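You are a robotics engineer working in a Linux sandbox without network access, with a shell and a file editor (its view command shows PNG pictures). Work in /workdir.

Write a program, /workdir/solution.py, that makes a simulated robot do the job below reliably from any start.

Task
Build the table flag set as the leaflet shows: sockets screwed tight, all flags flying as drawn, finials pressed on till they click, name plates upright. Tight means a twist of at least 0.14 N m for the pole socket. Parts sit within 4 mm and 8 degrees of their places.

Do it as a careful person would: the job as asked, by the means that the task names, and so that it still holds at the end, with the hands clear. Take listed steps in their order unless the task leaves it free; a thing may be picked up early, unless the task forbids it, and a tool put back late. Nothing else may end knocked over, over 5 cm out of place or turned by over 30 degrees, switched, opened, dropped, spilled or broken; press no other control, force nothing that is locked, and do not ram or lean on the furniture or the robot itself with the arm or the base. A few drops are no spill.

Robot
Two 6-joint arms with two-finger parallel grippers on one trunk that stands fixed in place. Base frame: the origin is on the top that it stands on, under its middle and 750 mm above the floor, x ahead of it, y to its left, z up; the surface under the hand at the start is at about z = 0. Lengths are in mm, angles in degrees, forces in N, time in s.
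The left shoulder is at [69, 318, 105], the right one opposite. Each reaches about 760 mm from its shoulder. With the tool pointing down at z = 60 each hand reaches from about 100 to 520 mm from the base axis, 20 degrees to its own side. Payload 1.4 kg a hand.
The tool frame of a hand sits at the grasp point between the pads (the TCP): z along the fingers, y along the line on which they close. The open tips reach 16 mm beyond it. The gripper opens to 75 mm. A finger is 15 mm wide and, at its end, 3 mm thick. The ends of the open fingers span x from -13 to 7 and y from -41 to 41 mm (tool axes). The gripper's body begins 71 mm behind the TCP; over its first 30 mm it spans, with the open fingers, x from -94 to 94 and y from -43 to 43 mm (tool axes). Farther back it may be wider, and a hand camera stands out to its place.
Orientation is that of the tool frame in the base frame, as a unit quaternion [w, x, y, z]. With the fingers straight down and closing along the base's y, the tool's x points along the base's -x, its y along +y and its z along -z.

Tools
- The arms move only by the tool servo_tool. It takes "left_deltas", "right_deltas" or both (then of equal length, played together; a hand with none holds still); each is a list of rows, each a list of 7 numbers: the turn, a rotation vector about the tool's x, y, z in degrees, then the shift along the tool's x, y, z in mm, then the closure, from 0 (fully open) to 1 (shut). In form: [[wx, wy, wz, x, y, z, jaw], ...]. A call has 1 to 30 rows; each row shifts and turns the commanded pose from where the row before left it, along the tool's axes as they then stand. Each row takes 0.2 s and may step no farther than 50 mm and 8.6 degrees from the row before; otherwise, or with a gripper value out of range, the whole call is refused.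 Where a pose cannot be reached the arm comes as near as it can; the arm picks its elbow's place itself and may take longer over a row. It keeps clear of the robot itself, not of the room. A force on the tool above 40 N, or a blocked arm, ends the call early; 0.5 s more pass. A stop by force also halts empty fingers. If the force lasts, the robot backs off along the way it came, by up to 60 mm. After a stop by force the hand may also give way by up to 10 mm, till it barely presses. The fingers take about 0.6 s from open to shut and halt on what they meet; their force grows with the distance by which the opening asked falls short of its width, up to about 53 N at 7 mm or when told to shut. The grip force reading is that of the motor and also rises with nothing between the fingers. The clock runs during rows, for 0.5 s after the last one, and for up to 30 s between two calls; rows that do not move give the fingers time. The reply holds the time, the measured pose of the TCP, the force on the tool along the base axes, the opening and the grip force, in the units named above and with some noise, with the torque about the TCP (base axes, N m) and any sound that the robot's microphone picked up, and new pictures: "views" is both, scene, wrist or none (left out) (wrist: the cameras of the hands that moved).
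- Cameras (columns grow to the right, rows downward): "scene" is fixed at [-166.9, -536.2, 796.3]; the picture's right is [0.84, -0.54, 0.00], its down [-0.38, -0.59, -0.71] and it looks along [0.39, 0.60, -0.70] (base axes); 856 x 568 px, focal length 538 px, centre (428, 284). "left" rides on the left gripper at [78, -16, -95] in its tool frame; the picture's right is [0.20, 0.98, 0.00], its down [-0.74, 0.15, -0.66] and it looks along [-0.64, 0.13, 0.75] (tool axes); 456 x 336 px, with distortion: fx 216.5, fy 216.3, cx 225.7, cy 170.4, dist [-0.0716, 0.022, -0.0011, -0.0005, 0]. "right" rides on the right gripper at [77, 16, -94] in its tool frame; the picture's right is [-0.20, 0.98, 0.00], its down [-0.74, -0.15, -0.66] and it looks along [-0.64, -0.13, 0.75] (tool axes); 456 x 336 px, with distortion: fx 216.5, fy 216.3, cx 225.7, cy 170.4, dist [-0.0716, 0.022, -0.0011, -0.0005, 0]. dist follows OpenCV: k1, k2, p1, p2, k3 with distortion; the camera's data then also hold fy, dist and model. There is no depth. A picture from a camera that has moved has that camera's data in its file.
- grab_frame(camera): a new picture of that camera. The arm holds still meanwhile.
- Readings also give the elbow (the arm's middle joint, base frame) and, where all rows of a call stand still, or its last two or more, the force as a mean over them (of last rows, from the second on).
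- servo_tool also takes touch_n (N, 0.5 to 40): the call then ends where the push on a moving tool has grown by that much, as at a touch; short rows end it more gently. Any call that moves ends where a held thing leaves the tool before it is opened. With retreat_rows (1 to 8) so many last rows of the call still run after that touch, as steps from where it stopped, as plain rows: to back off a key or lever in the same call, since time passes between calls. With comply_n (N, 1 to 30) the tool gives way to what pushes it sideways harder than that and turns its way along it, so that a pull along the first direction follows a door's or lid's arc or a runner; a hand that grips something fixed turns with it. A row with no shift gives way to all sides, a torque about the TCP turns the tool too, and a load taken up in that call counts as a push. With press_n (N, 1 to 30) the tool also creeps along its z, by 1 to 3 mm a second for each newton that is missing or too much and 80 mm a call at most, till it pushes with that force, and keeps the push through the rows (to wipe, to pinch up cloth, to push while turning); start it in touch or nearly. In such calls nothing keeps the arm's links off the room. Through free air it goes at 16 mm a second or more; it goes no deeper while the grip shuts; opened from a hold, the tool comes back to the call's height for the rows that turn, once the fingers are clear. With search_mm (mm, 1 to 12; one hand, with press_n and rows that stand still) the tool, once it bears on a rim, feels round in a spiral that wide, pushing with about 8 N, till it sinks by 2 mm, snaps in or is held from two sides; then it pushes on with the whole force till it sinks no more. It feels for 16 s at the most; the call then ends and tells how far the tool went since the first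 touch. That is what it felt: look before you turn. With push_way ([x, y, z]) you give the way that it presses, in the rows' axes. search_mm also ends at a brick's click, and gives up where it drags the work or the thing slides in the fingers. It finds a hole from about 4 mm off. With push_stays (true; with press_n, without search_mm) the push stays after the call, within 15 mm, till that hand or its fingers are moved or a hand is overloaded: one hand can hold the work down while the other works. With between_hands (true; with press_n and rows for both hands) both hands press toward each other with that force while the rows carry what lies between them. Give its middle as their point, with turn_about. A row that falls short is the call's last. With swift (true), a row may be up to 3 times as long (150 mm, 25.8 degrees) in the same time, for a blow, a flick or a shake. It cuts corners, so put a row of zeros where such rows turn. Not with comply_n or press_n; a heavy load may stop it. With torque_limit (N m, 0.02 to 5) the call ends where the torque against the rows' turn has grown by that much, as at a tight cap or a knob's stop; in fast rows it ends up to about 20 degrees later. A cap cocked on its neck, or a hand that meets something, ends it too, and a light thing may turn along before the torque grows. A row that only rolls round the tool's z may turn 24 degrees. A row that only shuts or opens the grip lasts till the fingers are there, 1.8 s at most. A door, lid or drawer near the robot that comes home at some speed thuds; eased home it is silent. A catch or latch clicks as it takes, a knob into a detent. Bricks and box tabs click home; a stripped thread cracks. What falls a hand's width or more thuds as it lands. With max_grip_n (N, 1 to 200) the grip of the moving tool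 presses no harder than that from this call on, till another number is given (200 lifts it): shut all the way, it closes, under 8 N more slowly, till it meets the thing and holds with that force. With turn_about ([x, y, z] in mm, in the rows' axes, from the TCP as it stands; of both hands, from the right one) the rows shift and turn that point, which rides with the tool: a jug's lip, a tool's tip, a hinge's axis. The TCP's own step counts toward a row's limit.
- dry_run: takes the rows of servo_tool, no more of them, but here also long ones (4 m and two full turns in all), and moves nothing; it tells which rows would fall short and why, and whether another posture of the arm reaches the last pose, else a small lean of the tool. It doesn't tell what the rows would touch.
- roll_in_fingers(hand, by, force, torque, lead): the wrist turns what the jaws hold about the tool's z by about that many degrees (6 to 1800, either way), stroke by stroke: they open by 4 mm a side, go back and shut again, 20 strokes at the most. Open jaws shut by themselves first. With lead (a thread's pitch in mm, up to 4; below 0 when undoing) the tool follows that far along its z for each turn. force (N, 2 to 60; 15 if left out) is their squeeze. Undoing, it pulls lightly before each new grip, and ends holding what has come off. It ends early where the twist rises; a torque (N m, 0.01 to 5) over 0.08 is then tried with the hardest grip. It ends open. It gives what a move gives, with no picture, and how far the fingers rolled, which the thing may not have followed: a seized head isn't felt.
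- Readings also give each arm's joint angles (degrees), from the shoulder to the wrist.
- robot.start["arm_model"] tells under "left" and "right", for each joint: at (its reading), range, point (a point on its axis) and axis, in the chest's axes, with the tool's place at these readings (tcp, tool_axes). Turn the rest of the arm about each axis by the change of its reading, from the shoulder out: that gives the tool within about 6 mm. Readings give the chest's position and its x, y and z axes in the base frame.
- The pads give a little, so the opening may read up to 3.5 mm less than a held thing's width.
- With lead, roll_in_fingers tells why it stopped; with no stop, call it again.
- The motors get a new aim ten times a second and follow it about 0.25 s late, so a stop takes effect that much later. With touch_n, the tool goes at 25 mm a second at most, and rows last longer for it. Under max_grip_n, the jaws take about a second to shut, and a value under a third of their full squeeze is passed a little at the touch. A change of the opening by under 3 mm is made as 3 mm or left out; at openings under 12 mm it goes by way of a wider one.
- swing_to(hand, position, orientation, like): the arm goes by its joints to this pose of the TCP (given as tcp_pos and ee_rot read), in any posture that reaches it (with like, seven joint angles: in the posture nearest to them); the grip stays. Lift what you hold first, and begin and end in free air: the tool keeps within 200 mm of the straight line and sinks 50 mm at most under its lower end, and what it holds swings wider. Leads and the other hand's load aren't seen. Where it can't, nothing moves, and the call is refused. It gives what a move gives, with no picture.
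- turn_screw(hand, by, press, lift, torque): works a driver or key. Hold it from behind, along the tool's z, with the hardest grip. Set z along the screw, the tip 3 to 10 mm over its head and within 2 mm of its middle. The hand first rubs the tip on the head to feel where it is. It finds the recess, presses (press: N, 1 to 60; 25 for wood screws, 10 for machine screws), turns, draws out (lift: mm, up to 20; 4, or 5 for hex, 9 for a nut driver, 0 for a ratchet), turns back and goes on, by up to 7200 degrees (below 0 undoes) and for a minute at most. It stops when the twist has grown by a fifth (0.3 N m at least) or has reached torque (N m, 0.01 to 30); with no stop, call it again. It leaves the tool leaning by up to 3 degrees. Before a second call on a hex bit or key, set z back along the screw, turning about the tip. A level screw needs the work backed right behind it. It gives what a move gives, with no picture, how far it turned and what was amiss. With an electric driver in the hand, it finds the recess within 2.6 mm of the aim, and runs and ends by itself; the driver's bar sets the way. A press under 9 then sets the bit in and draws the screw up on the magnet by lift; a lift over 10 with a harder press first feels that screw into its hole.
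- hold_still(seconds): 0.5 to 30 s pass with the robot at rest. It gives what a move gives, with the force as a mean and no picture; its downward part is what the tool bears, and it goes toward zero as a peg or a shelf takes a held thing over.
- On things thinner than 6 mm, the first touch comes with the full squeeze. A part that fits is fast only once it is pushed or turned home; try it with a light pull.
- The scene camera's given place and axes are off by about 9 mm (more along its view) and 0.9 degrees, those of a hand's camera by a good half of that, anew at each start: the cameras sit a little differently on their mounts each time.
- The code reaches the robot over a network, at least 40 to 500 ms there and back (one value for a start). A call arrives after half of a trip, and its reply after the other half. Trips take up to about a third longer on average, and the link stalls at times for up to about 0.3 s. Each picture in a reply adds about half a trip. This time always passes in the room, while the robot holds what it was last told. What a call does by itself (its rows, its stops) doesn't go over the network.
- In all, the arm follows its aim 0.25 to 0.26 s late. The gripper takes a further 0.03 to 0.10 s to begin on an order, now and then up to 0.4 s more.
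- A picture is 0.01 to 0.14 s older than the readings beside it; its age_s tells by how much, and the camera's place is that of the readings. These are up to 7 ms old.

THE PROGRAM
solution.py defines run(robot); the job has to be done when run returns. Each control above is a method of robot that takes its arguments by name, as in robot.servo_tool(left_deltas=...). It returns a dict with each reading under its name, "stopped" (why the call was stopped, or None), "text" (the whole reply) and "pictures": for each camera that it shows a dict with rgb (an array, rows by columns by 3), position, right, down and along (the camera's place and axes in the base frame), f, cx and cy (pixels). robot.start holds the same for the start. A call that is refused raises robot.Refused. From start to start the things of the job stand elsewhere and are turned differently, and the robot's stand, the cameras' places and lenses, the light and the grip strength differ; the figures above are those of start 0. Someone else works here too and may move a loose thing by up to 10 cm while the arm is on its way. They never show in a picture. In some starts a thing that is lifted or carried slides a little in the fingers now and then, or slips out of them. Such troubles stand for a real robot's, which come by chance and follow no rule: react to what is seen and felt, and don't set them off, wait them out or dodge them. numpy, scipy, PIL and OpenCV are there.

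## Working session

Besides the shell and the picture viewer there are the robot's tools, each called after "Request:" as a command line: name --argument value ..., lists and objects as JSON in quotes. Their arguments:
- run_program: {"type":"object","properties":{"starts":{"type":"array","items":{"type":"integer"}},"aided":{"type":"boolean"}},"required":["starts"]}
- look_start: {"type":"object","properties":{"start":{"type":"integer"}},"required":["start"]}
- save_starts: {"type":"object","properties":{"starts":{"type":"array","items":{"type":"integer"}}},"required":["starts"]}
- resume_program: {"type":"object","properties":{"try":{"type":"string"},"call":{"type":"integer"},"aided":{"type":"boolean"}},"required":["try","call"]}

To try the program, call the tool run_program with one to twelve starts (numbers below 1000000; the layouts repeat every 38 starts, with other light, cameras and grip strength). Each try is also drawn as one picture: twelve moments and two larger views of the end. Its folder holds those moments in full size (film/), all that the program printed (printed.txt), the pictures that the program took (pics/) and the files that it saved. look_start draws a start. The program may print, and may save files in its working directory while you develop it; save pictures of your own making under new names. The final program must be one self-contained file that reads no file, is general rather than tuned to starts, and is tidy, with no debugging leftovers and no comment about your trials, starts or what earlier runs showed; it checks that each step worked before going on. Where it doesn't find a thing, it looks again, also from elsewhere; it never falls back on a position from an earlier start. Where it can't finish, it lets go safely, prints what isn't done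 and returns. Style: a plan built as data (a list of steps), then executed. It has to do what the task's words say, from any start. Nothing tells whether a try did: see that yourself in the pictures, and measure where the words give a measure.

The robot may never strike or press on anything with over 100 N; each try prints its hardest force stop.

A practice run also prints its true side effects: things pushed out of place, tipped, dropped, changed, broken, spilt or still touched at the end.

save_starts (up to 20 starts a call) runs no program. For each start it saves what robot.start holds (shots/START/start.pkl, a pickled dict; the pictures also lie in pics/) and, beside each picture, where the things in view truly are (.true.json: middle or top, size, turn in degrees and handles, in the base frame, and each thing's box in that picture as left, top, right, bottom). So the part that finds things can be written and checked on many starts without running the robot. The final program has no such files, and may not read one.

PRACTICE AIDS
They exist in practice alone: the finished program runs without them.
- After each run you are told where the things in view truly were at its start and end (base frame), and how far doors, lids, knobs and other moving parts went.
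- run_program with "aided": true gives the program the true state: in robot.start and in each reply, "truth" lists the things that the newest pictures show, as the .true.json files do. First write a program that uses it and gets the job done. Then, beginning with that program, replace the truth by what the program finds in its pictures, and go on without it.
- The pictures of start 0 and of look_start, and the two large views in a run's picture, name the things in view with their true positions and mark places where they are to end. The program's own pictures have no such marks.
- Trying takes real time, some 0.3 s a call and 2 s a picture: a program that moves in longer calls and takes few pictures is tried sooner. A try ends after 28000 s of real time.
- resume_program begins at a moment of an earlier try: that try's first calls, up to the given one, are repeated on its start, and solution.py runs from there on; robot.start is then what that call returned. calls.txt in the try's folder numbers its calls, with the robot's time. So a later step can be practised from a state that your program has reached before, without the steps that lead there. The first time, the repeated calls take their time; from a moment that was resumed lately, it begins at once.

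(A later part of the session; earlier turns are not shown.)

```bash
cd /workdir && cat feas.py fake.py | head -120; cat src/r_plates.py
```

```text
# feas.py [starts]: plans the whole job offline from the cell as it was after taking stock
import sys,glob,re,off
from off import *
def first(start):
    d=sorted(glob.glob(f'/workdir/runs/03[3-9]_start{start}')+glob.glob(f'/workdir/runs/0[4-9]?_start{start}'))
    for r in d:
        for fn in sorted(glob.glob(r+'/ck_*.pkl')):
            c=pickle.load(open(fn,'rb'))
            if 'screw' in c[4]:
                cell=load(r.split('/')[-1],c[2]); cell.zones=[]; cell.troubles=0
                for a in cell.arms: a.shunned=[]; a.stale=0; a.read=mirrored(PARKED,a.side)-a.build.zero; a.width=a.opening=75
                return cell
ERR={SOCKET:socket_errand,POLE:pole_errand,FINIAL:finial_errand,**{f:flag_errand for f in FLAGS},**{p:plate_errand for p in PLATES}}
def final(cell,kind,k):
    return {SOCKET:seat(cell,STUDS[k],SOCKET_SEATED),POLE:seat(cell,STUDS[k],POLE_SEATED),FINIAL:leaning_top(cell,k)@shift(z=-9)}.get(kind,seat(cell,STUDS[k],COLLAR_TOP) if kind in FLAGS else seat(cell,SLOTS[k%2],PLATE_SEATED))
def simulate(cell,hook=None):
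    out=[]
    for step in make_plan():
        if not step.kind: continue
        kind,k=step.kind,step.place
        for t in cell.loose(kind):
            if kind in (SOCKET,FINIAL,POLE): t.pose=squared_up(t.pose)
        e=easiest(cell,[ERR[kind](cell,t,k) for t in cell.loose(kind)]); th=e.thing; s=''
        for n in range(4):
            m=next_move(cell,e,th,len(e.rests))
            if m is None:
                s+='X'+('p' if not holds(cell,e,th) else 'g')+str(th.middle()[:2].round().astype(int))
                if hook: hook(cell,e)
                break
            s+=m.arm.name[0]+(f'{m.cost:.0f}' if n==0 else '')
            if m.resting is None: break
            th.pose=m.resting
        th.pose=final(cell,kind,k); cell.mounted[kind,k]=th
        if kind is SOCKET:
            try: a,g=best_stroke(cell,th); s+=f'/{len(g)}' if len(g)<15 else ''
            except Trouble: s+='/Xs'
        if kind in FLAGS:
            for a in (8,-8):
                try: best_push(cell,k,a,0)
                except Trouble: s+='/Xpush'
        out.append(kind.name[:2]+':'+s)
    return out
if __name__=='__main__':
    for s in map(int,sys.argv[1:]):
        t=time.time(); cell=first(s)
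        if cell: print(s,s%38,' '.join(simulate(cell)),f'{time.time()-t:.0f}s',flush=True)
# a kinematic stand-in for the robot (no contacts), to try code paths offline from a checkpoint
import build; build.build((),'S.py')
from off import *
import S,copy
RGB={'mahogany':(95,50,40),'brass':(170,125,35),'steel':(135,135,138),'wood':(185,155,105),'pale':(200,200,195),'sleeve':(200,200,195),'red':(170,25,25),'blue':(25,45,130),'black':(20,20,20),'grey':(105,110,115),'grip':(45,45,45),None:(150,130,100)}
class Fake:
    class Refused(Exception): pass
    def __init__(s,cell):
        s.cell=cell; s.n=0; s.clock=0; s.rng=np.random.default_rng(0); s.shots=[]; s.slide=None
        s.world=[Thing(t.kind,t.pose.copy()) for t in cell.things[3:] if t is not UNSEEN and t.kind.name!='leaflet']
        s.cmd={a.name:links(a.stated_root,a.aim)[6] for a in cell.arms}; s.q={a.name:a.read.copy() for a in cell.arms}; s.way={a.name:a.way.copy() for a in cell.arms}
        s.w={a.name:a.width for a in cell.arms}; s.held={a.name:None for a in cell.arms}; s.err={a.name:np.eye(4) for a in cell.arms}; s.faces={}
        cell.robot=s
        for a in cell.arms:
            a.robot=s
            if a.held: t=min(s.world,key=lambda t:np.abs(t.pose-a.held.pose).sum()); s.held[a.name]=(t,inverse(s.tool(a))@t.pose)
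    def tool(s,a): return s.err[a.name]@a.frames(a.build.true_joints(s.q[a.name],s.way[a.name]))[6]
    def reply(s,**k):
        r=dict(clock=s.clock,stopped=None,text='',heard='snap',**k); s.n+=1
        for a in s.cell.arms:
            q,m,n=s.q[a.name],-a.side,a.name
            r.update({n+'_joint angles':[m*q[0],q[1],0,q[2],q[3],m*q[4]+90,m*q[5]],n+'_tcp_pos':links(a.stated_root,q)[6,:3,3],n+'_gripper_width':s.w[n],n+'_wrist_force':[0,0,0],n+'_wrist_torque':[0,0,0],n+'_grasp_force':0})
        return r
    def move(s,a):
        n=a.name; aim=solve_joints(a.stated_root,s.cmd[n]); assert np.isfinite(aim).all(); f=friction(aim); new=np.clip(s.q[n],aim-f,aim+f)
        s.way[n]=np.clip(s.way[n]+(new-s.q[n])/.15,-1,1); s.q[n]=new
        if s.held[n]: s.held[n][0].pose=s.tool(a)@s.held[n][1]
    def dry_run(s,**k): return dict(text='')
    def swing_to(s,hand,position,orientation,like):
        a=next(a for a in s.cell.arms if a.name==hand); s.cmd[hand]=pose(Rotation.from_quat(np.roll(orientation,-1)).as_matrix(),position); s.move(a); s.clock+=1.5; return s.reply()
    def servo_tool(s,views=None,**k):
        a=next(a for a in s.cell.arms if a.name+'_deltas' in k); n=a.name; rows=k[n+'_deltas']; s.clock+=.2*len(rows)+.9
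        for row in rows:
            s.cmd[n]=twist(untwist(s.cmd[n]@twist(row[3:6]+row[:3]))); s.move(a); w=75*(1-row[6])
            if w==0 and not s.held[n] and s.w[n]>1:
                pad=carry(s.tool(a),[(-2,0,8)]); t=min((t for t in s.world if t.kind in PARTS),key=lambda t:t.distance(pad)[0])
                if t.distance(pad)[0]<3:
                    at=inverse(s.tool(a))@t.pose
                    if s.slide is not None: at=shift(-2,0,7)@twist(s.slide)@shift(2,0,-7)@at
                    s.held[n]=(t,at); s.w[n]=a.grips.width if 0 else {POLE:7.1,SOCKET:17,FINIAL:14.5}.get(t.kind,3.5 if t.kind in PLATES else 14)
            if w>0: s.held[n]=None
            if not s.held[n]: s.w[n]=w
        return s.reply(pictures={n:s.picture(a)} if views else {})
    def picture(s,a):
        cam=inverse(s.tool(a)@a.build.camera); im=np.full((336*2,456*2,3),160,np.uint8); items=[p for t in s.world for p in t.pieces()]
        for b in s.cell.arms: items+=gripper_pieces(s.tool(b),s.w[b.name])
        def order(p): mid=carry(p[1],[p[0].middle])[0]; return -length(carry(cam,[mid])[0])-1000*(p[0].radius>95 and p[0].high[2]<25)
        for solid,T in sorted(items,key=order):
            if solid is PALM: continue
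            if id(solid) not in s.faces: h=ConvexHull(solid.corners); s.faces[id(solid)]=(h.simplices,h.equations[:,:3])
            tri,nor=s.faces[id(solid)]; c=carry(cam@T,solid.corners); nc=nor@(cam@T)[:3,:3].T; nw=nor@T[:3,:3].T
            for t,n1,n2 in zip(tri,nc,nw):
                p=c[t]
                if n1@p[0]<0 and p[:,2].max()>21:
                    if p[:,2].min()<20: p=clip_near(p)
                    u=(p[:,:2]/p[:,2:]*216.5+(225.7,170.4))*2+.5
                    cv2.fillConvexPoly(im,cv2.convexHull(np.round(u*8).astype(np.int32)),[float(x*(.85+.25*n2@(.5,.4,.75))) for x in RGB[solid.colour]],cv2.LINE_8,3)
        im=cv2.GaussianBlur(cv2.resize(im,(456,336),interpolation=cv2.INTER_AREA),(0,0),.7)/a.gains+s.rng.normal(0,2.5,(336,456,3))
        s.shots.append(np.clip(im,0,255).astype(np.uint8)); return dict(rgb=s.shots[-1],f=216.5,cx=225.7,cy=170.4)
def start(run,ck):
    cell=load(run,ck); return cell,Fake(cell)


# ---------------------------------------------------------------- name plates

PLATE_GRIPS = Grips(PLATES[0], 3.8, 18, 45, lambda x, height, tilt, depth: (x / 25) ** 2 + (tilt / 50) ** 2,
                    (-28, -14, 0, 14, 28), [25], (0, 180), np.arange(-80, 81, 10), [8])
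EDGE_GRIPS = Grips(PLATES[0], 34.2, 48, 30, lambda x, height, tilt, depth: np.where(height * tilt > 0, 8, np.inf) + ((abs(height) - 28) / 8) ** 2 + abs(abs(tilt) - 90) / 7 + (depth - 13.6) / 2,
                   [0], both_ways((21, 27, 33)), (0, 180), both_ways(range(76, 105, 7)), (13.6, 14.4, 15.2), shift(z=17.1) @ turn(X, 90) @ turn(Y, 90), press=2.5)
PLATE_SEATED = 22.0
PLATE_END = 45.0
DIP, PROUD, LOOSE = 7.0, 5.3, 8.0  # degrees: a plate's first corner goes ahead; its other corner rests on the slot's end; it leans on the slot's side
LEVELLING = ((1.5, 4, DIP), (2.5, 4, 4), (3, 4, 1), (4, 3, -1, 2), (4, 2, -1, -2), (7, 0, 0))  # force, mm on toward the slot's end, dip and yaw


def plate_errand(cell, plate, k):
    back, half_turn = grid((0, 2, 4), (0, 180))
    goals = seat(cell, SLOTS[k], SLOT_TOP) @ turn(X, back) @ shift(z=PLATE_SEATED - SLOT_TOP) @ turn(Z, half_turn)

    def move(arm, grips, grasps, costs):
        if grips is EDGE_GRIPS:
            return any_grip(arm, grips, grasps, costs)
        return cheapest_move(cell, arm, plate, grips, grasps, costs, goals, (back / 6) ** 2, LIFT)

    return Errand(plate, (PLATE_GRIPS, EDGE_GRIPS), LIFT, move, [(plate.kind.rests[0], [0])])


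def fetch_plate(cell, k):
    """Gets a name plate into a fit grip. One that lies flat is lifted by its edges, and the other hand takes it by its faces."""
    plate = cell.all(PLATES[k])[0]
    errand = plate_errand(cell, plate, k)
    if not next_move(cell, errand, plate, 0):
        fly_flag(cell, 2 * k, 15, 50)  # its cloth may be in the hand's way; the last step swings it home
    move = fetch(cell, plate.kind, plate_errand, k)
    if move.grips is PLATE_GRIPS:
        return move
    meet(cell, move.arm, Errand(plate, [PLATE_GRIPS], 0, lambda *option: errand.move(*option) or any_grip(*option[:3], option[3] + 10)))
    hand_over(cell, move.arm)
    return fetch_plate(cell, k)


def dipped(level, end, along, dip, yaw=0):
    """A plate's level pose, shifted toward one of its ends (1 or -1) and turned round its corner there."""
    return level @ shift(end * (PLATE_END + along)) @ turn(Z, yaw) @ turn(Y, end * dip) @ shift(-end * PLATE_END)


def level_plate(arm, level, end, slide):
    """Slides the dipped corner of the held plate against the slot's end and lets the other one down; tells whether the hand got down."""
    def corner():
        return carry(inverse(level) @ arm.held.pose, [(end * PLATE_END, 0, 0)])[0]

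    level = level @ shift(y=corner()[Y])
    push(arm, 0, shift(z=2) @ dipped(level, end, slide, DIP) @ arm.grasp)
    reached = end * corner()[X] - PLATE_END
    print("    slid", slide, reached, corner())
    for force, along, *angles in LEVELLING:
        push(arm, force, dipped(level, end, reached + along, *angles) @ arm.grasp, max_grip_n=20)
        print("    pushed to", (force, along, *angles), corner() - (end * PLATE_END, 0, 0), offset(level, arm.held.pose)[3:], arm.width)
    proud = (arm.tool - level @ arm.grasp)[Z, 3]
    push(arm, 0)
    return proud < 3


def plate_stance(cell, plate, view):
    """Looks at a plate in its slot from the side, too. Gives the end that is lower (0 if none is) and its lean, or None if it doesn't show there."""
    point = plate.middle()
    views = [view, by_base(cell, cell.look_at(point, 180, skip=[plate], square_to=plate.pose[:3, X], elevation=30), point)]
    stances = list(itertools.product((0, 1, -1), (0, LOOSE, -LOOSE)))
    supports = np.nan_to_num([fit_thing(plate.kind, dipped(plate.pose @ turn(X, back), end, 0, PROUD), views, cell.others(plate),
                                        (1.2, 1.2, 0.8, 0.7, 0.7, 0.7), (3, 2, 2)).support + 0.04 * (end == 0) + 0.04 * (back == 0) for end, back in stances])
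    print("    stances", (100 * supports).round().astype(int), "way", unit(views[1].camera[:3, 3] - point) @ plate.pose[:3, :3])
    return stances[supports.argmax()] if supports.max() > 0.65 else None


def stand_plate(cell, k):
    """Stands a name plate in its slot, one corner first. If it then isn't level and upright, it is taken again and set right."""
    if (PLATES[k], k) in cell.mounted:
        return check_seat(cell, PLATES[k], k)
    move = fetch_plate(cell, k)
    arm, plate, level = move.arm, move.arm.held, inverse(cell.base.pose) @ move.goal
    end = np.sign((arm.grasp @ arm.build.camera)[X, 3])
    move.goal = dipped(move.goal, end, -8, DIP)
    Insertion(cell, move, cell.base, SLOT_TOP - PLATE_SEATED, (5, 1.3), 6).run()
    for slide in (6, 9, 12, 12):
        if not level_plate(arm, cell.base.pose @ level, end, slide):
            continue
        let_go(arm)
        released = arm.tool
        plate.pose, cell.mounted[plate.kind, k] = seat(cell, SLOTS[k], PLATE_SEATED) @ turn(Z, 180 * (level[X, X] < 0)), plate
        withdraw(arm)
        view = arm.look()
        sight_base(cell, [view], plate.middle())
        released, stance = inverse(cell.base.pose) @ released, plate_stance(cell, plate, view)
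        if stance is None:
            return check_seat(cell, plate.kind, k)
        lower_end, back = stance
        if not lower_end and (not back or slide > 9):
            return
        del cell.mounted[plate.kind, k]
        cell.go(arm, arm.postures(cell.base.pose @ released @ shift(z=-APPROACH)), 26)
        sight_base(cell, [arm.look()], plate.middle())
        plate.pose = dipped(cell.base.pose @ level, lower_end, 0, PROUD)
        take_hold(arm, plate, Move(0, arm, PLATE_GRIPS, inverse(plate.pose) @ cell.base.pose @ released, plate.pose))
        level, end = level @ turn(X, -0.4 * back), lower_end or end
    raise Trouble(f"the {plate.kind.name} doesn't go down into its slot")
```

```bash
cd /workdir && python - <<'EOF'
from ed import *
sub('b_shapes',"""    failed: tuple = ()  # those at which it did not get into its seat
""","""    failed: tuple = ()  # those at which it did not get into its seat
    has_lain: bool = False  # a pole's ends look alike, so after a fall it may be taken upside down
""")
sub('l_handling',"""            reversed_pole = kind is POLE and best.pose[:3, Z] @ thing.pose[:3, Z] < -0.5  # its ends look all but alike
            thing.pose, thing.score = best.pose @ (shift(z=kind.size[Z] + 3.4) @ turn(X, 180) if reversed_pole else np.eye(4)), best.score
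""","""            reversed_pole = kind is POLE and best.pose[:3, Z] @ thing.pose[:3, Z] < -0.5
            thing.pose, thing.score = best.pose @ (END_FOR_END if reversed_pole else np.eye(4)), best.score
            thing.has_lain |= 45 < lean(thing.pose) < 135
""")
sub('h_parts',"""POLE_END = lathe(""","""END_FOR_END = shift(z=POLE.size[Z] + 1) @ turn(X, 180)
POLE_END = lathe(""")
sub('o_poles',"""    return Errand(pole, (POLE_GRIPS, POLE_PINCH_GRIPS), 40, move)
""","""    return Errand(pole, (POLE_GRIPS, POLE_PINCH_GRIPS), 40, move, [(POLE.rests[1], (0, -5, 5, -10, 10))])
""")
sub('o_poles',"""        moves = resting_moves(cell, pole, holds(cell, pole_errand(cell, pole, 1), pole), POLE.rests[1], (0, -5, 5, -10, 10))
""","""        errand = pole_errand(cell, pole, 1)
        moves = resting_moves(cell, pole, holds(cell, errand, pole), *errand.rests[0])
""")
sub('o_poles',"""def place_pole(cell, k):
    if (POLE, k) in cell.mounted:
        return check_seat(cell, POLE, k)
""","""def take_off_flag(cell, flag):
    errand = Errand(flag, (SLEEVE_GRIPS, CLOTH_GRIPS), POLE_TOP - COLLAR_TOP + 17, any_grip)
    put_away(cell, fetch(cell, flag.kind, lambda *_: errand, None).arm)


def place_pole(cell, k):
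    if (POLE, k) in cell.mounted:
        return check_seat(cell, POLE, k)
    for flag in cell.loose(FLAGS[k]):
        if length(flag.pose[:3, 3] - seat(cell, STUDS[k], COLLAR_TOP)[:3, 3]) < 15:
            take_off_flag(cell, flag)
""")
sub('q_finials','''    """Puts a finial on a pole and presses ever harder till it is heard to click."""''','''    """Puts a finial on a pole and presses ever harder till it is heard to click. If it doesn't, a pole that has lain is to be turned over."""''')
sub('q_finials',"""        arm.glide(shift(z=20) @ arm.tool, 4)
        raise Trouble("the finial doesn't click")
""","""        if cell.mounted[POLE, k].has_lain:
            pole, _ = cell.mounted.pop((POLE, k)), cell.mounted.pop((FLAGS[k], k))
            pole.pose = pole.pose @ END_FOR_END
        arm.glide(shift(z=20) @ arm.tool, 4)
        raise Trouble("the finial doesn't click")
""")
between('p_flags',"    parted = False\n","def pull_apart",'''    for hand in hands:
        hand.set_opening(0, max_grip_n=200)
    parted = False
    try:
        for force, angle in itertools.product(TUGS, ROCKING * np.array([0, 1, -1, 1, -1, 1, -1, 0])):
            rocked = joint @ turn(Y, angle) @ inverse(joint) @ starts[1]
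            if angle == 0:
                bear(giver, -force, starts[0])
            apart = bear(taker, force, rocked if taker.leeway(taker.solve(rocked)) > 0 else starts[1])
            print(f"    tug {force} {angle} apart {apart:.1f}", untwist(inverse(joint) @ starts[0] @ inverse(giver.tool) @ taker.tool @ inverse(starts[1]) @ joint), giver.force, taker.force, giver.width, taker.width)
            if apart > 38:
                bear(giver, 0, starts[0])
                parted = bear(taker, 0, shift(*PULL * way) @ starts[1]) > PULL - 12
                break
    finally:
        for hand, start in zip(hands, starts) if not parted else ():
            bear(hand, 0, start)
    return parted


''')
EOF
cat src/j_moves.py | sed -n 1,148p
```

```text
# ---------------------------------------------------------------- choosing how to hold and move a part

APPROACH = 40.0  # the straight last stretch to a grip, along the fingers
NEEDED = 4.0  # the least room for the hand at its work; the fingertips may come nearer


class Grips:
    """The ways to hold a kind of part: the tool's poses in the part's frame, and what each costs.

    In the given frame, the pads meet the part at (x, 0, height), depth beyond the TCP, and the tool leans by tilt
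    from z toward a heading. The fingers are sent press farther, till they touch what the part lies on; a part that
    rolls may turn round its z as they shut."""

    def __init__(self, kind, width, opening, force, cost, xs, heights, headings, tilts, depths, frame=np.eye(4), press=0.0, rolls=False):
        self.kind, self.width, self.opening, self.force, self.press, self.rolls = kind, width, opening, force, press, rolls
        x, height, tilt, depth = grid(xs, heights, tilts, depths)
        self.tools, self.costs, free = np.zeros((0, 4, 4)), np.zeros(0), None
        for towards in headings:
            tools = frame @ shift(x, 0, height) @ turn(Z, towards) @ turn(Y, 180 - tilt) @ shift(0.3 * (TIP - depth), 0, -depth)
            if free is None or abs(kind.size[X] - kind.size[Y]) > 1:
                free = self.fitting(tools)
            self.tools = np.concatenate([self.tools, tools[free]])
            self.costs = np.concatenate([self.costs, (cost(x, height, tilt, depth) + np.zeros(len(x)))[free]])

    def fitting(self, tools):
        """At which of the tool poses nothing but the pads meets the part."""
        part, free = Thing(self.kind, np.eye(4)), np.ones(len(tools), bool)
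        for gap, back in ((self.width, 0), (self.opening, 0), (self.opening, 12), (self.opening, 30)):
            balls = moved_balls(tools[free] @ shift(z=-back), gripper_balls(1, gap))
            room = part.distance(balls[..., :3].reshape(-1, 3)).reshape(balls.shape[:2]) - balls[..., 3]
            free[free] = (room.min(1) > -0.45) & (room[:, 2 * len(FINGER_BALLS):].min(1) > 5)
        return free


def both_ways(angles):
    return np.outer((1, -1), angles).ravel()


def overhang(tilt, depth):
    """How far a fingertip reaches past the middle of a rod that crosses the pad at that tilt and depth."""
    return (TIP - depth) * np.abs(np.sin(np.radians(tilt))) + 5.7 * np.abs(np.cos(np.radians(tilt)))


@dataclass
class Move:
    cost: float
    arm: Arm
    grips: Grips
    grasp: np.ndarray
    goal: np.ndarray
    resting: np.ndarray = None  # how the thing will lie, if the goal is only a stop on the table


def work_hand(arm, opening):
    """The gripper's balls as it opens for a grip, shrunk toward the tips by what these may come nearer."""
    balls = gripper_balls(arm.side, opening)
    balls[:, 3] -= np.interp(balls[:, 2], (-30, 5), (0, NEEDED - 0.3))
    return balls


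def reach_costs(arm, tools, rise):
    """What it costs to come near the joints' limits at these tool poses, on the way in and above them."""
    postures = arm.solve(np.array([tools, tools @ shift(z=-APPROACH), shift(z=rise) @ tools]))
    leeway, elbow = arm.leeway(postures).min(0), np.nan_to_num(postures[..., 2]).min(0)
    return np.where((leeway > 2.5) & (elbow > 37), 2 * ramp(leeway, 16, 2) ** 2 + 5 * ramp(elbow, 70, 37) ** 2, np.inf)


def push_costs(arm, tools, force):
    """What it costs in the wrist's strain to push down with a force at these tool poses."""
    postures = np.nan_to_num(arm.solve(tools))
    strain = arm.push_offset(postures, force)
    return np.where(arm.leeway(postures + strain) > 0, (np.abs(strain).max(-1) / 20) ** 2, np.inf)


def room_costs(space, tools, rise):
    """What it costs to come near the things round about at these tool poses, on the way in and above them."""
    costs = np.zeros(len(tools))
    for T in (tools, tools @ shift(z=-APPROACH / 2), tools @ shift(z=-APPROACH), shift(z=rise / 2) @ tools, shift(z=rise) @ tools):
        alive = np.flatnonzero(np.isfinite(costs))
        if len(alive):
            room = space.clearance(np.nan_to_num(space.arm.solve(T[alive])))
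            costs[alive] = np.maximum(costs[alive], np.where(room > 1.5, 3 * ramp(room, 16, NEEDED) ** 2 + 6 * ramp(room, NEEDED, 1.5), np.inf))
    return costs


def above_table(tools, hand):
    return (tools[:, 2, :3] @ hand[:, :3].T + tools[:, 2, 3:] - hand[:, 3]).min(1) > NEEDED - 1


def likeness_to(tools, earlier):
    """For each pose of the tool, to how many of some earlier ones it comes near."""
    return sum(np.exp(-length(tools[:, :3, 3] - tool[:3, 3]) / 40 - length(tools[:, :3, Z] - tool[:3, Z]) / 0.5) for tool in earlier)


def pick_options(cell, arm, thing, grips, rise, skip=()):
    """The grips, cheapest first, by which an arm can take a thing and lift it by rise, with their costs."""
    sunk = -gap_to_things(moved_balls(thing.pose, np.pad(thing.kind.corners, ((0, 0), (0, 1)))), cell.all(POLE_BOARD, FLAG_BOARD, LEADS))
    tools, hand = shift(z=np.clip(sunk, 0, 3)) @ thing.pose @ grips.tools, work_hand(arm, grips.opening)
    alive = np.flatnonzero((np.abs(tools[:, 2, Y]) < 0.55) & (tools[:, 2, Z] < 0.2) & above_table(tools, hand))
    costs = grips.costs[alive] + reach_costs(arm, tools[alive], rise) + 8 * tools[alive, 2, Y] ** 2
    costs += 7 * likeness_to(tools[alive], thing.missed)
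    alive, costs = cheap_first(alive, costs, 900)
    alive, costs = cheap_first(alive, costs + room_costs(cell.space(arm, hand, [thing, *skip]), tools[alive], rise), 400)
    return grips.tools[alive], costs


def cheapest_move(cell, arm, thing, grips, grasps, costs, goals, goal_costs, rise, skip=(), force=0):
    """The best pair of one of the grasps and one of the goals, where the thing comes down from rise above it."""
    if not len(grasps) or not len(goals):
        return None
    goal, grasp = grid(np.arange(len(goals)), np.arange(len(grasps)))
    totals = costs[grasp] + (goal_costs + np.zeros(len(goals)))[goal]
    order, space, best = np.argsort(totals, kind="stable"), cell.space(arm, work_hand(arm, grips.opening), [thing, *skip]), None
    for pairs in np.array_split(order, len(order) // 3000 + 1):
        if best is not None and totals[pairs[0]] > best.cost - 0.3:
            break
        pairs = pairs[above_table(goals[goal[pairs]] @ grasps[grasp[pairs]], space.hand)]
        tools = goals[goal[pairs]] @ grasps[grasp[pairs]]
        sums = totals[pairs] + reach_costs(arm, tools, rise) + (push_costs(arm, tools, force) if force else 0) + 4 * likeness_to(tools, thing.failed)
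        pairs, sums = cheap_first(pairs, sums, 600)
        for first in range(0, len(pairs), 100):
            if best is not None and sums[first] > best.cost - 0.3:
                break
            batch = pairs[first:first + 100]
            tools = goals[goal[batch]] @ grasps[grasp[batch]]
            full = sums[first:first + 100] + room_costs(space, tools, rise)
            if force:
                strained = arm.solve(tools) + arm.push_offset(arm.solve(tools), force)
                full[space.gaps(strained)[:, 1] < 0] = np.inf
            if full.min() < (np.inf if best is None else best.cost):
                best = Move(full.min(), arm, grips, grasps[grasp[batch[full.argmin()]]], goals[goal[batch[full.argmin()]]])
    return best


def cheapest(moves):
    return min((move for move in moves if move is not None), key=lambda move: move.cost, default=None)


def all_round(at, step=15):
    """A pose, turned to every heading about its own z."""
    return at @ turn(Z, np.arange(0, 360, step))


def squared_up(T):
    """The pose of a round part, turned about its own z till its y is level and its x points down."""
    return T @ turn(Z, np.degrees(np.arctan2(-T[2, Y], -T[2, X])))
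```

```bash
cd /workdir && python -c "import build; build.build((),'S.py')" && cat > t110.py <<'EOF'
from feas import *
for s in map(int,sys.argv[1:]):
    cell=first(s)
    if not cell: continue
    for kind in (SOCKET,POLE):
        for k,t in enumerate(cell.loose(kind)): t.pose=final(cell,kind,k); cell.mounted[kind,k]=t
    for k in range(3): t=cell.all(FLAGS[k])[0]; t.pose=final(cell,FLAGS[k],k); cell.mounted[FLAGS[k],k]=t
    out=[]
    for k in range(3):
        pole,flag=cell.mounted.pop((POLE,k)),cell.mounted.pop((FLAGS[k],k)); p0,f0=pole.pose,flag.pose
        pole.pose=squared_up(pole.pose@END_FOR_END)
        e=Errand(flag,(SLEEVE_GRIPS,CLOTH_GRIPS),POLE_TOP-COLLAR_TOP+17,any_grip)
        m=next_move(cell,e,flag,0)
        r=f'flag {m.arm.name[0]}{m.cost:.0f} w{m.grips.width}' if m else 'flag X'
        flag.pose=shift(900,900,0)
        e=pole_errand(cell,pole,k); m=next_move(cell,e,pole,1)
        r+=f' pole {m.arm.name[0]}{m.cost:.0f} {"via" if m.resting is not None else "direct"}' if m else ' pole X'
        out.append(r); pole.pose,flag.pose=p0,f0; cell.mounted[POLE,k]=pole; cell.mounted[FLAGS[k],k]=flag
    print(s,s%38,' | '.join(out),flush=True)
EOF
time timeout 560 python t110.py 63 67 68 69 72 64 65 66
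```

```text
63 25 flag l3 w14.6 pole r9 via | flag r9 w1.2 pole r13 via | flag r1 w14.6 pole r13 via
67 29 flag r2 w14.6 pole r9 via | flag r1 w14.6 pole r12 via | flag r0 w14.6 pole r13 via
68 30 flag l1 w14.6 pole r9 via | flag l2 w14.6 pole r14 via | flag l2 w14.6 pole r15 via
69 31 flag l0 w14.6 pole r21 via | flag r1 w14.6 pole r25 via | flag r0 w14.6 pole r15 via
72 34 flag r0 w14.6 pole l9 via | flag r2 w14.6 pole l15 via | flag l4 w14.6 pole l17 via
64 26 flag X pole r12 via | flag l5 w14.6 pole r18 via | flag r1 w14.6 pole r18 via
65 27 flag X pole r9 via | flag r3 w14.6 pole r13 via | flag r0 w14.6 pole r11 via
66 28 flag l0 w14.6 pole r19 via | flag r1 w14.6 pole r20 via | flag r0 w14.6 pole r17 via
real	0m41.299s
user	1m6.707s
sys	0m0.749s
```

```bash
cd /workdir && cat > x7.py <<'EOF'
# experiments by start number, on top of the whole job
N=int(os.getcwd().split('start')[-1]) if 'start' in os.getcwd() else 0
if N in (86,87):
    _level=level_plate; SPOILT=set()
    def level_plate(arm,level,end,slide):
        if arm.held.kind.name not in SPOILT:
            SPOILT.add(arm.held.kind.name); print('EXP short slide'); _level(arm,level,end,-8); return True
        return _level(arm,level,end,slide)
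if N==88:
    CAP_CLOCK=6500; _place=place_pole; TURNED=[]
    def place_pole(cell,k):
        if k==2 and not TURNED:
            p=cell.loose(POLE)[0]; p.pose=p.pose@END_FOR_END; p.has_lain=True; TURNED.append(p); print('EXP pole believed reversed')
        return _place(cell,k)
EOF
cat sm.py | head -40
```

```text
import sys,glob,re,os
for d in sorted(sum([glob.glob(f'/workdir/runs/{a}*') for a in sys.argv[1:]],[])):
    fn=d+'/out.txt' if os.path.exists(d+'/out.txt') else d+'/printed.txt'
    L=open(fn).read().split('\n'); out=[]; ck='0'
    for i,l in enumerate(L):
        if l.startswith('== ck'): w=l.split(); ck=f'{w[2]}@{w[4]}'
        elif l.startswith('## '): out.append(('\n  ' if out and out[-1].startswith(' !') else ' ')+f'[{ck} '+''.join(x[:3] for x in l[3:].split() if x not in('the','in','its','on'))+']')
        elif l.startswith('TROUBLE'): out.append(' !'+(l.split()[3] if 'call' in l else 'CRASH')+' '+L[i+1].split(': ',1)[-1][:70]+(' HEARD' if 'heard' in l else ''))
        elif 'has slid' in l or 'not where it was' in l and not out[-1].endswith('?'): out.append(' slid' if 'slid' in l else ' ?')
    print(os.path.basename(d),''.join(out)[:1500],'|',[l[:40] for l in L if l.startswith(('end clock','the flag set'))])
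```

```bash
cd /workdir
cp -r src src_043 && python build.py dev.py x3.py x7.py && python -c "import ast;ast.parse(open('solution.py').read())" && python -m pyflakes solution.py 2>/dev/null | head; df -h /workdir | tail -1; du -sh runs
```

```text
/dev/vda        252G  7.4G   74G  10% /
5.7G	runs
```

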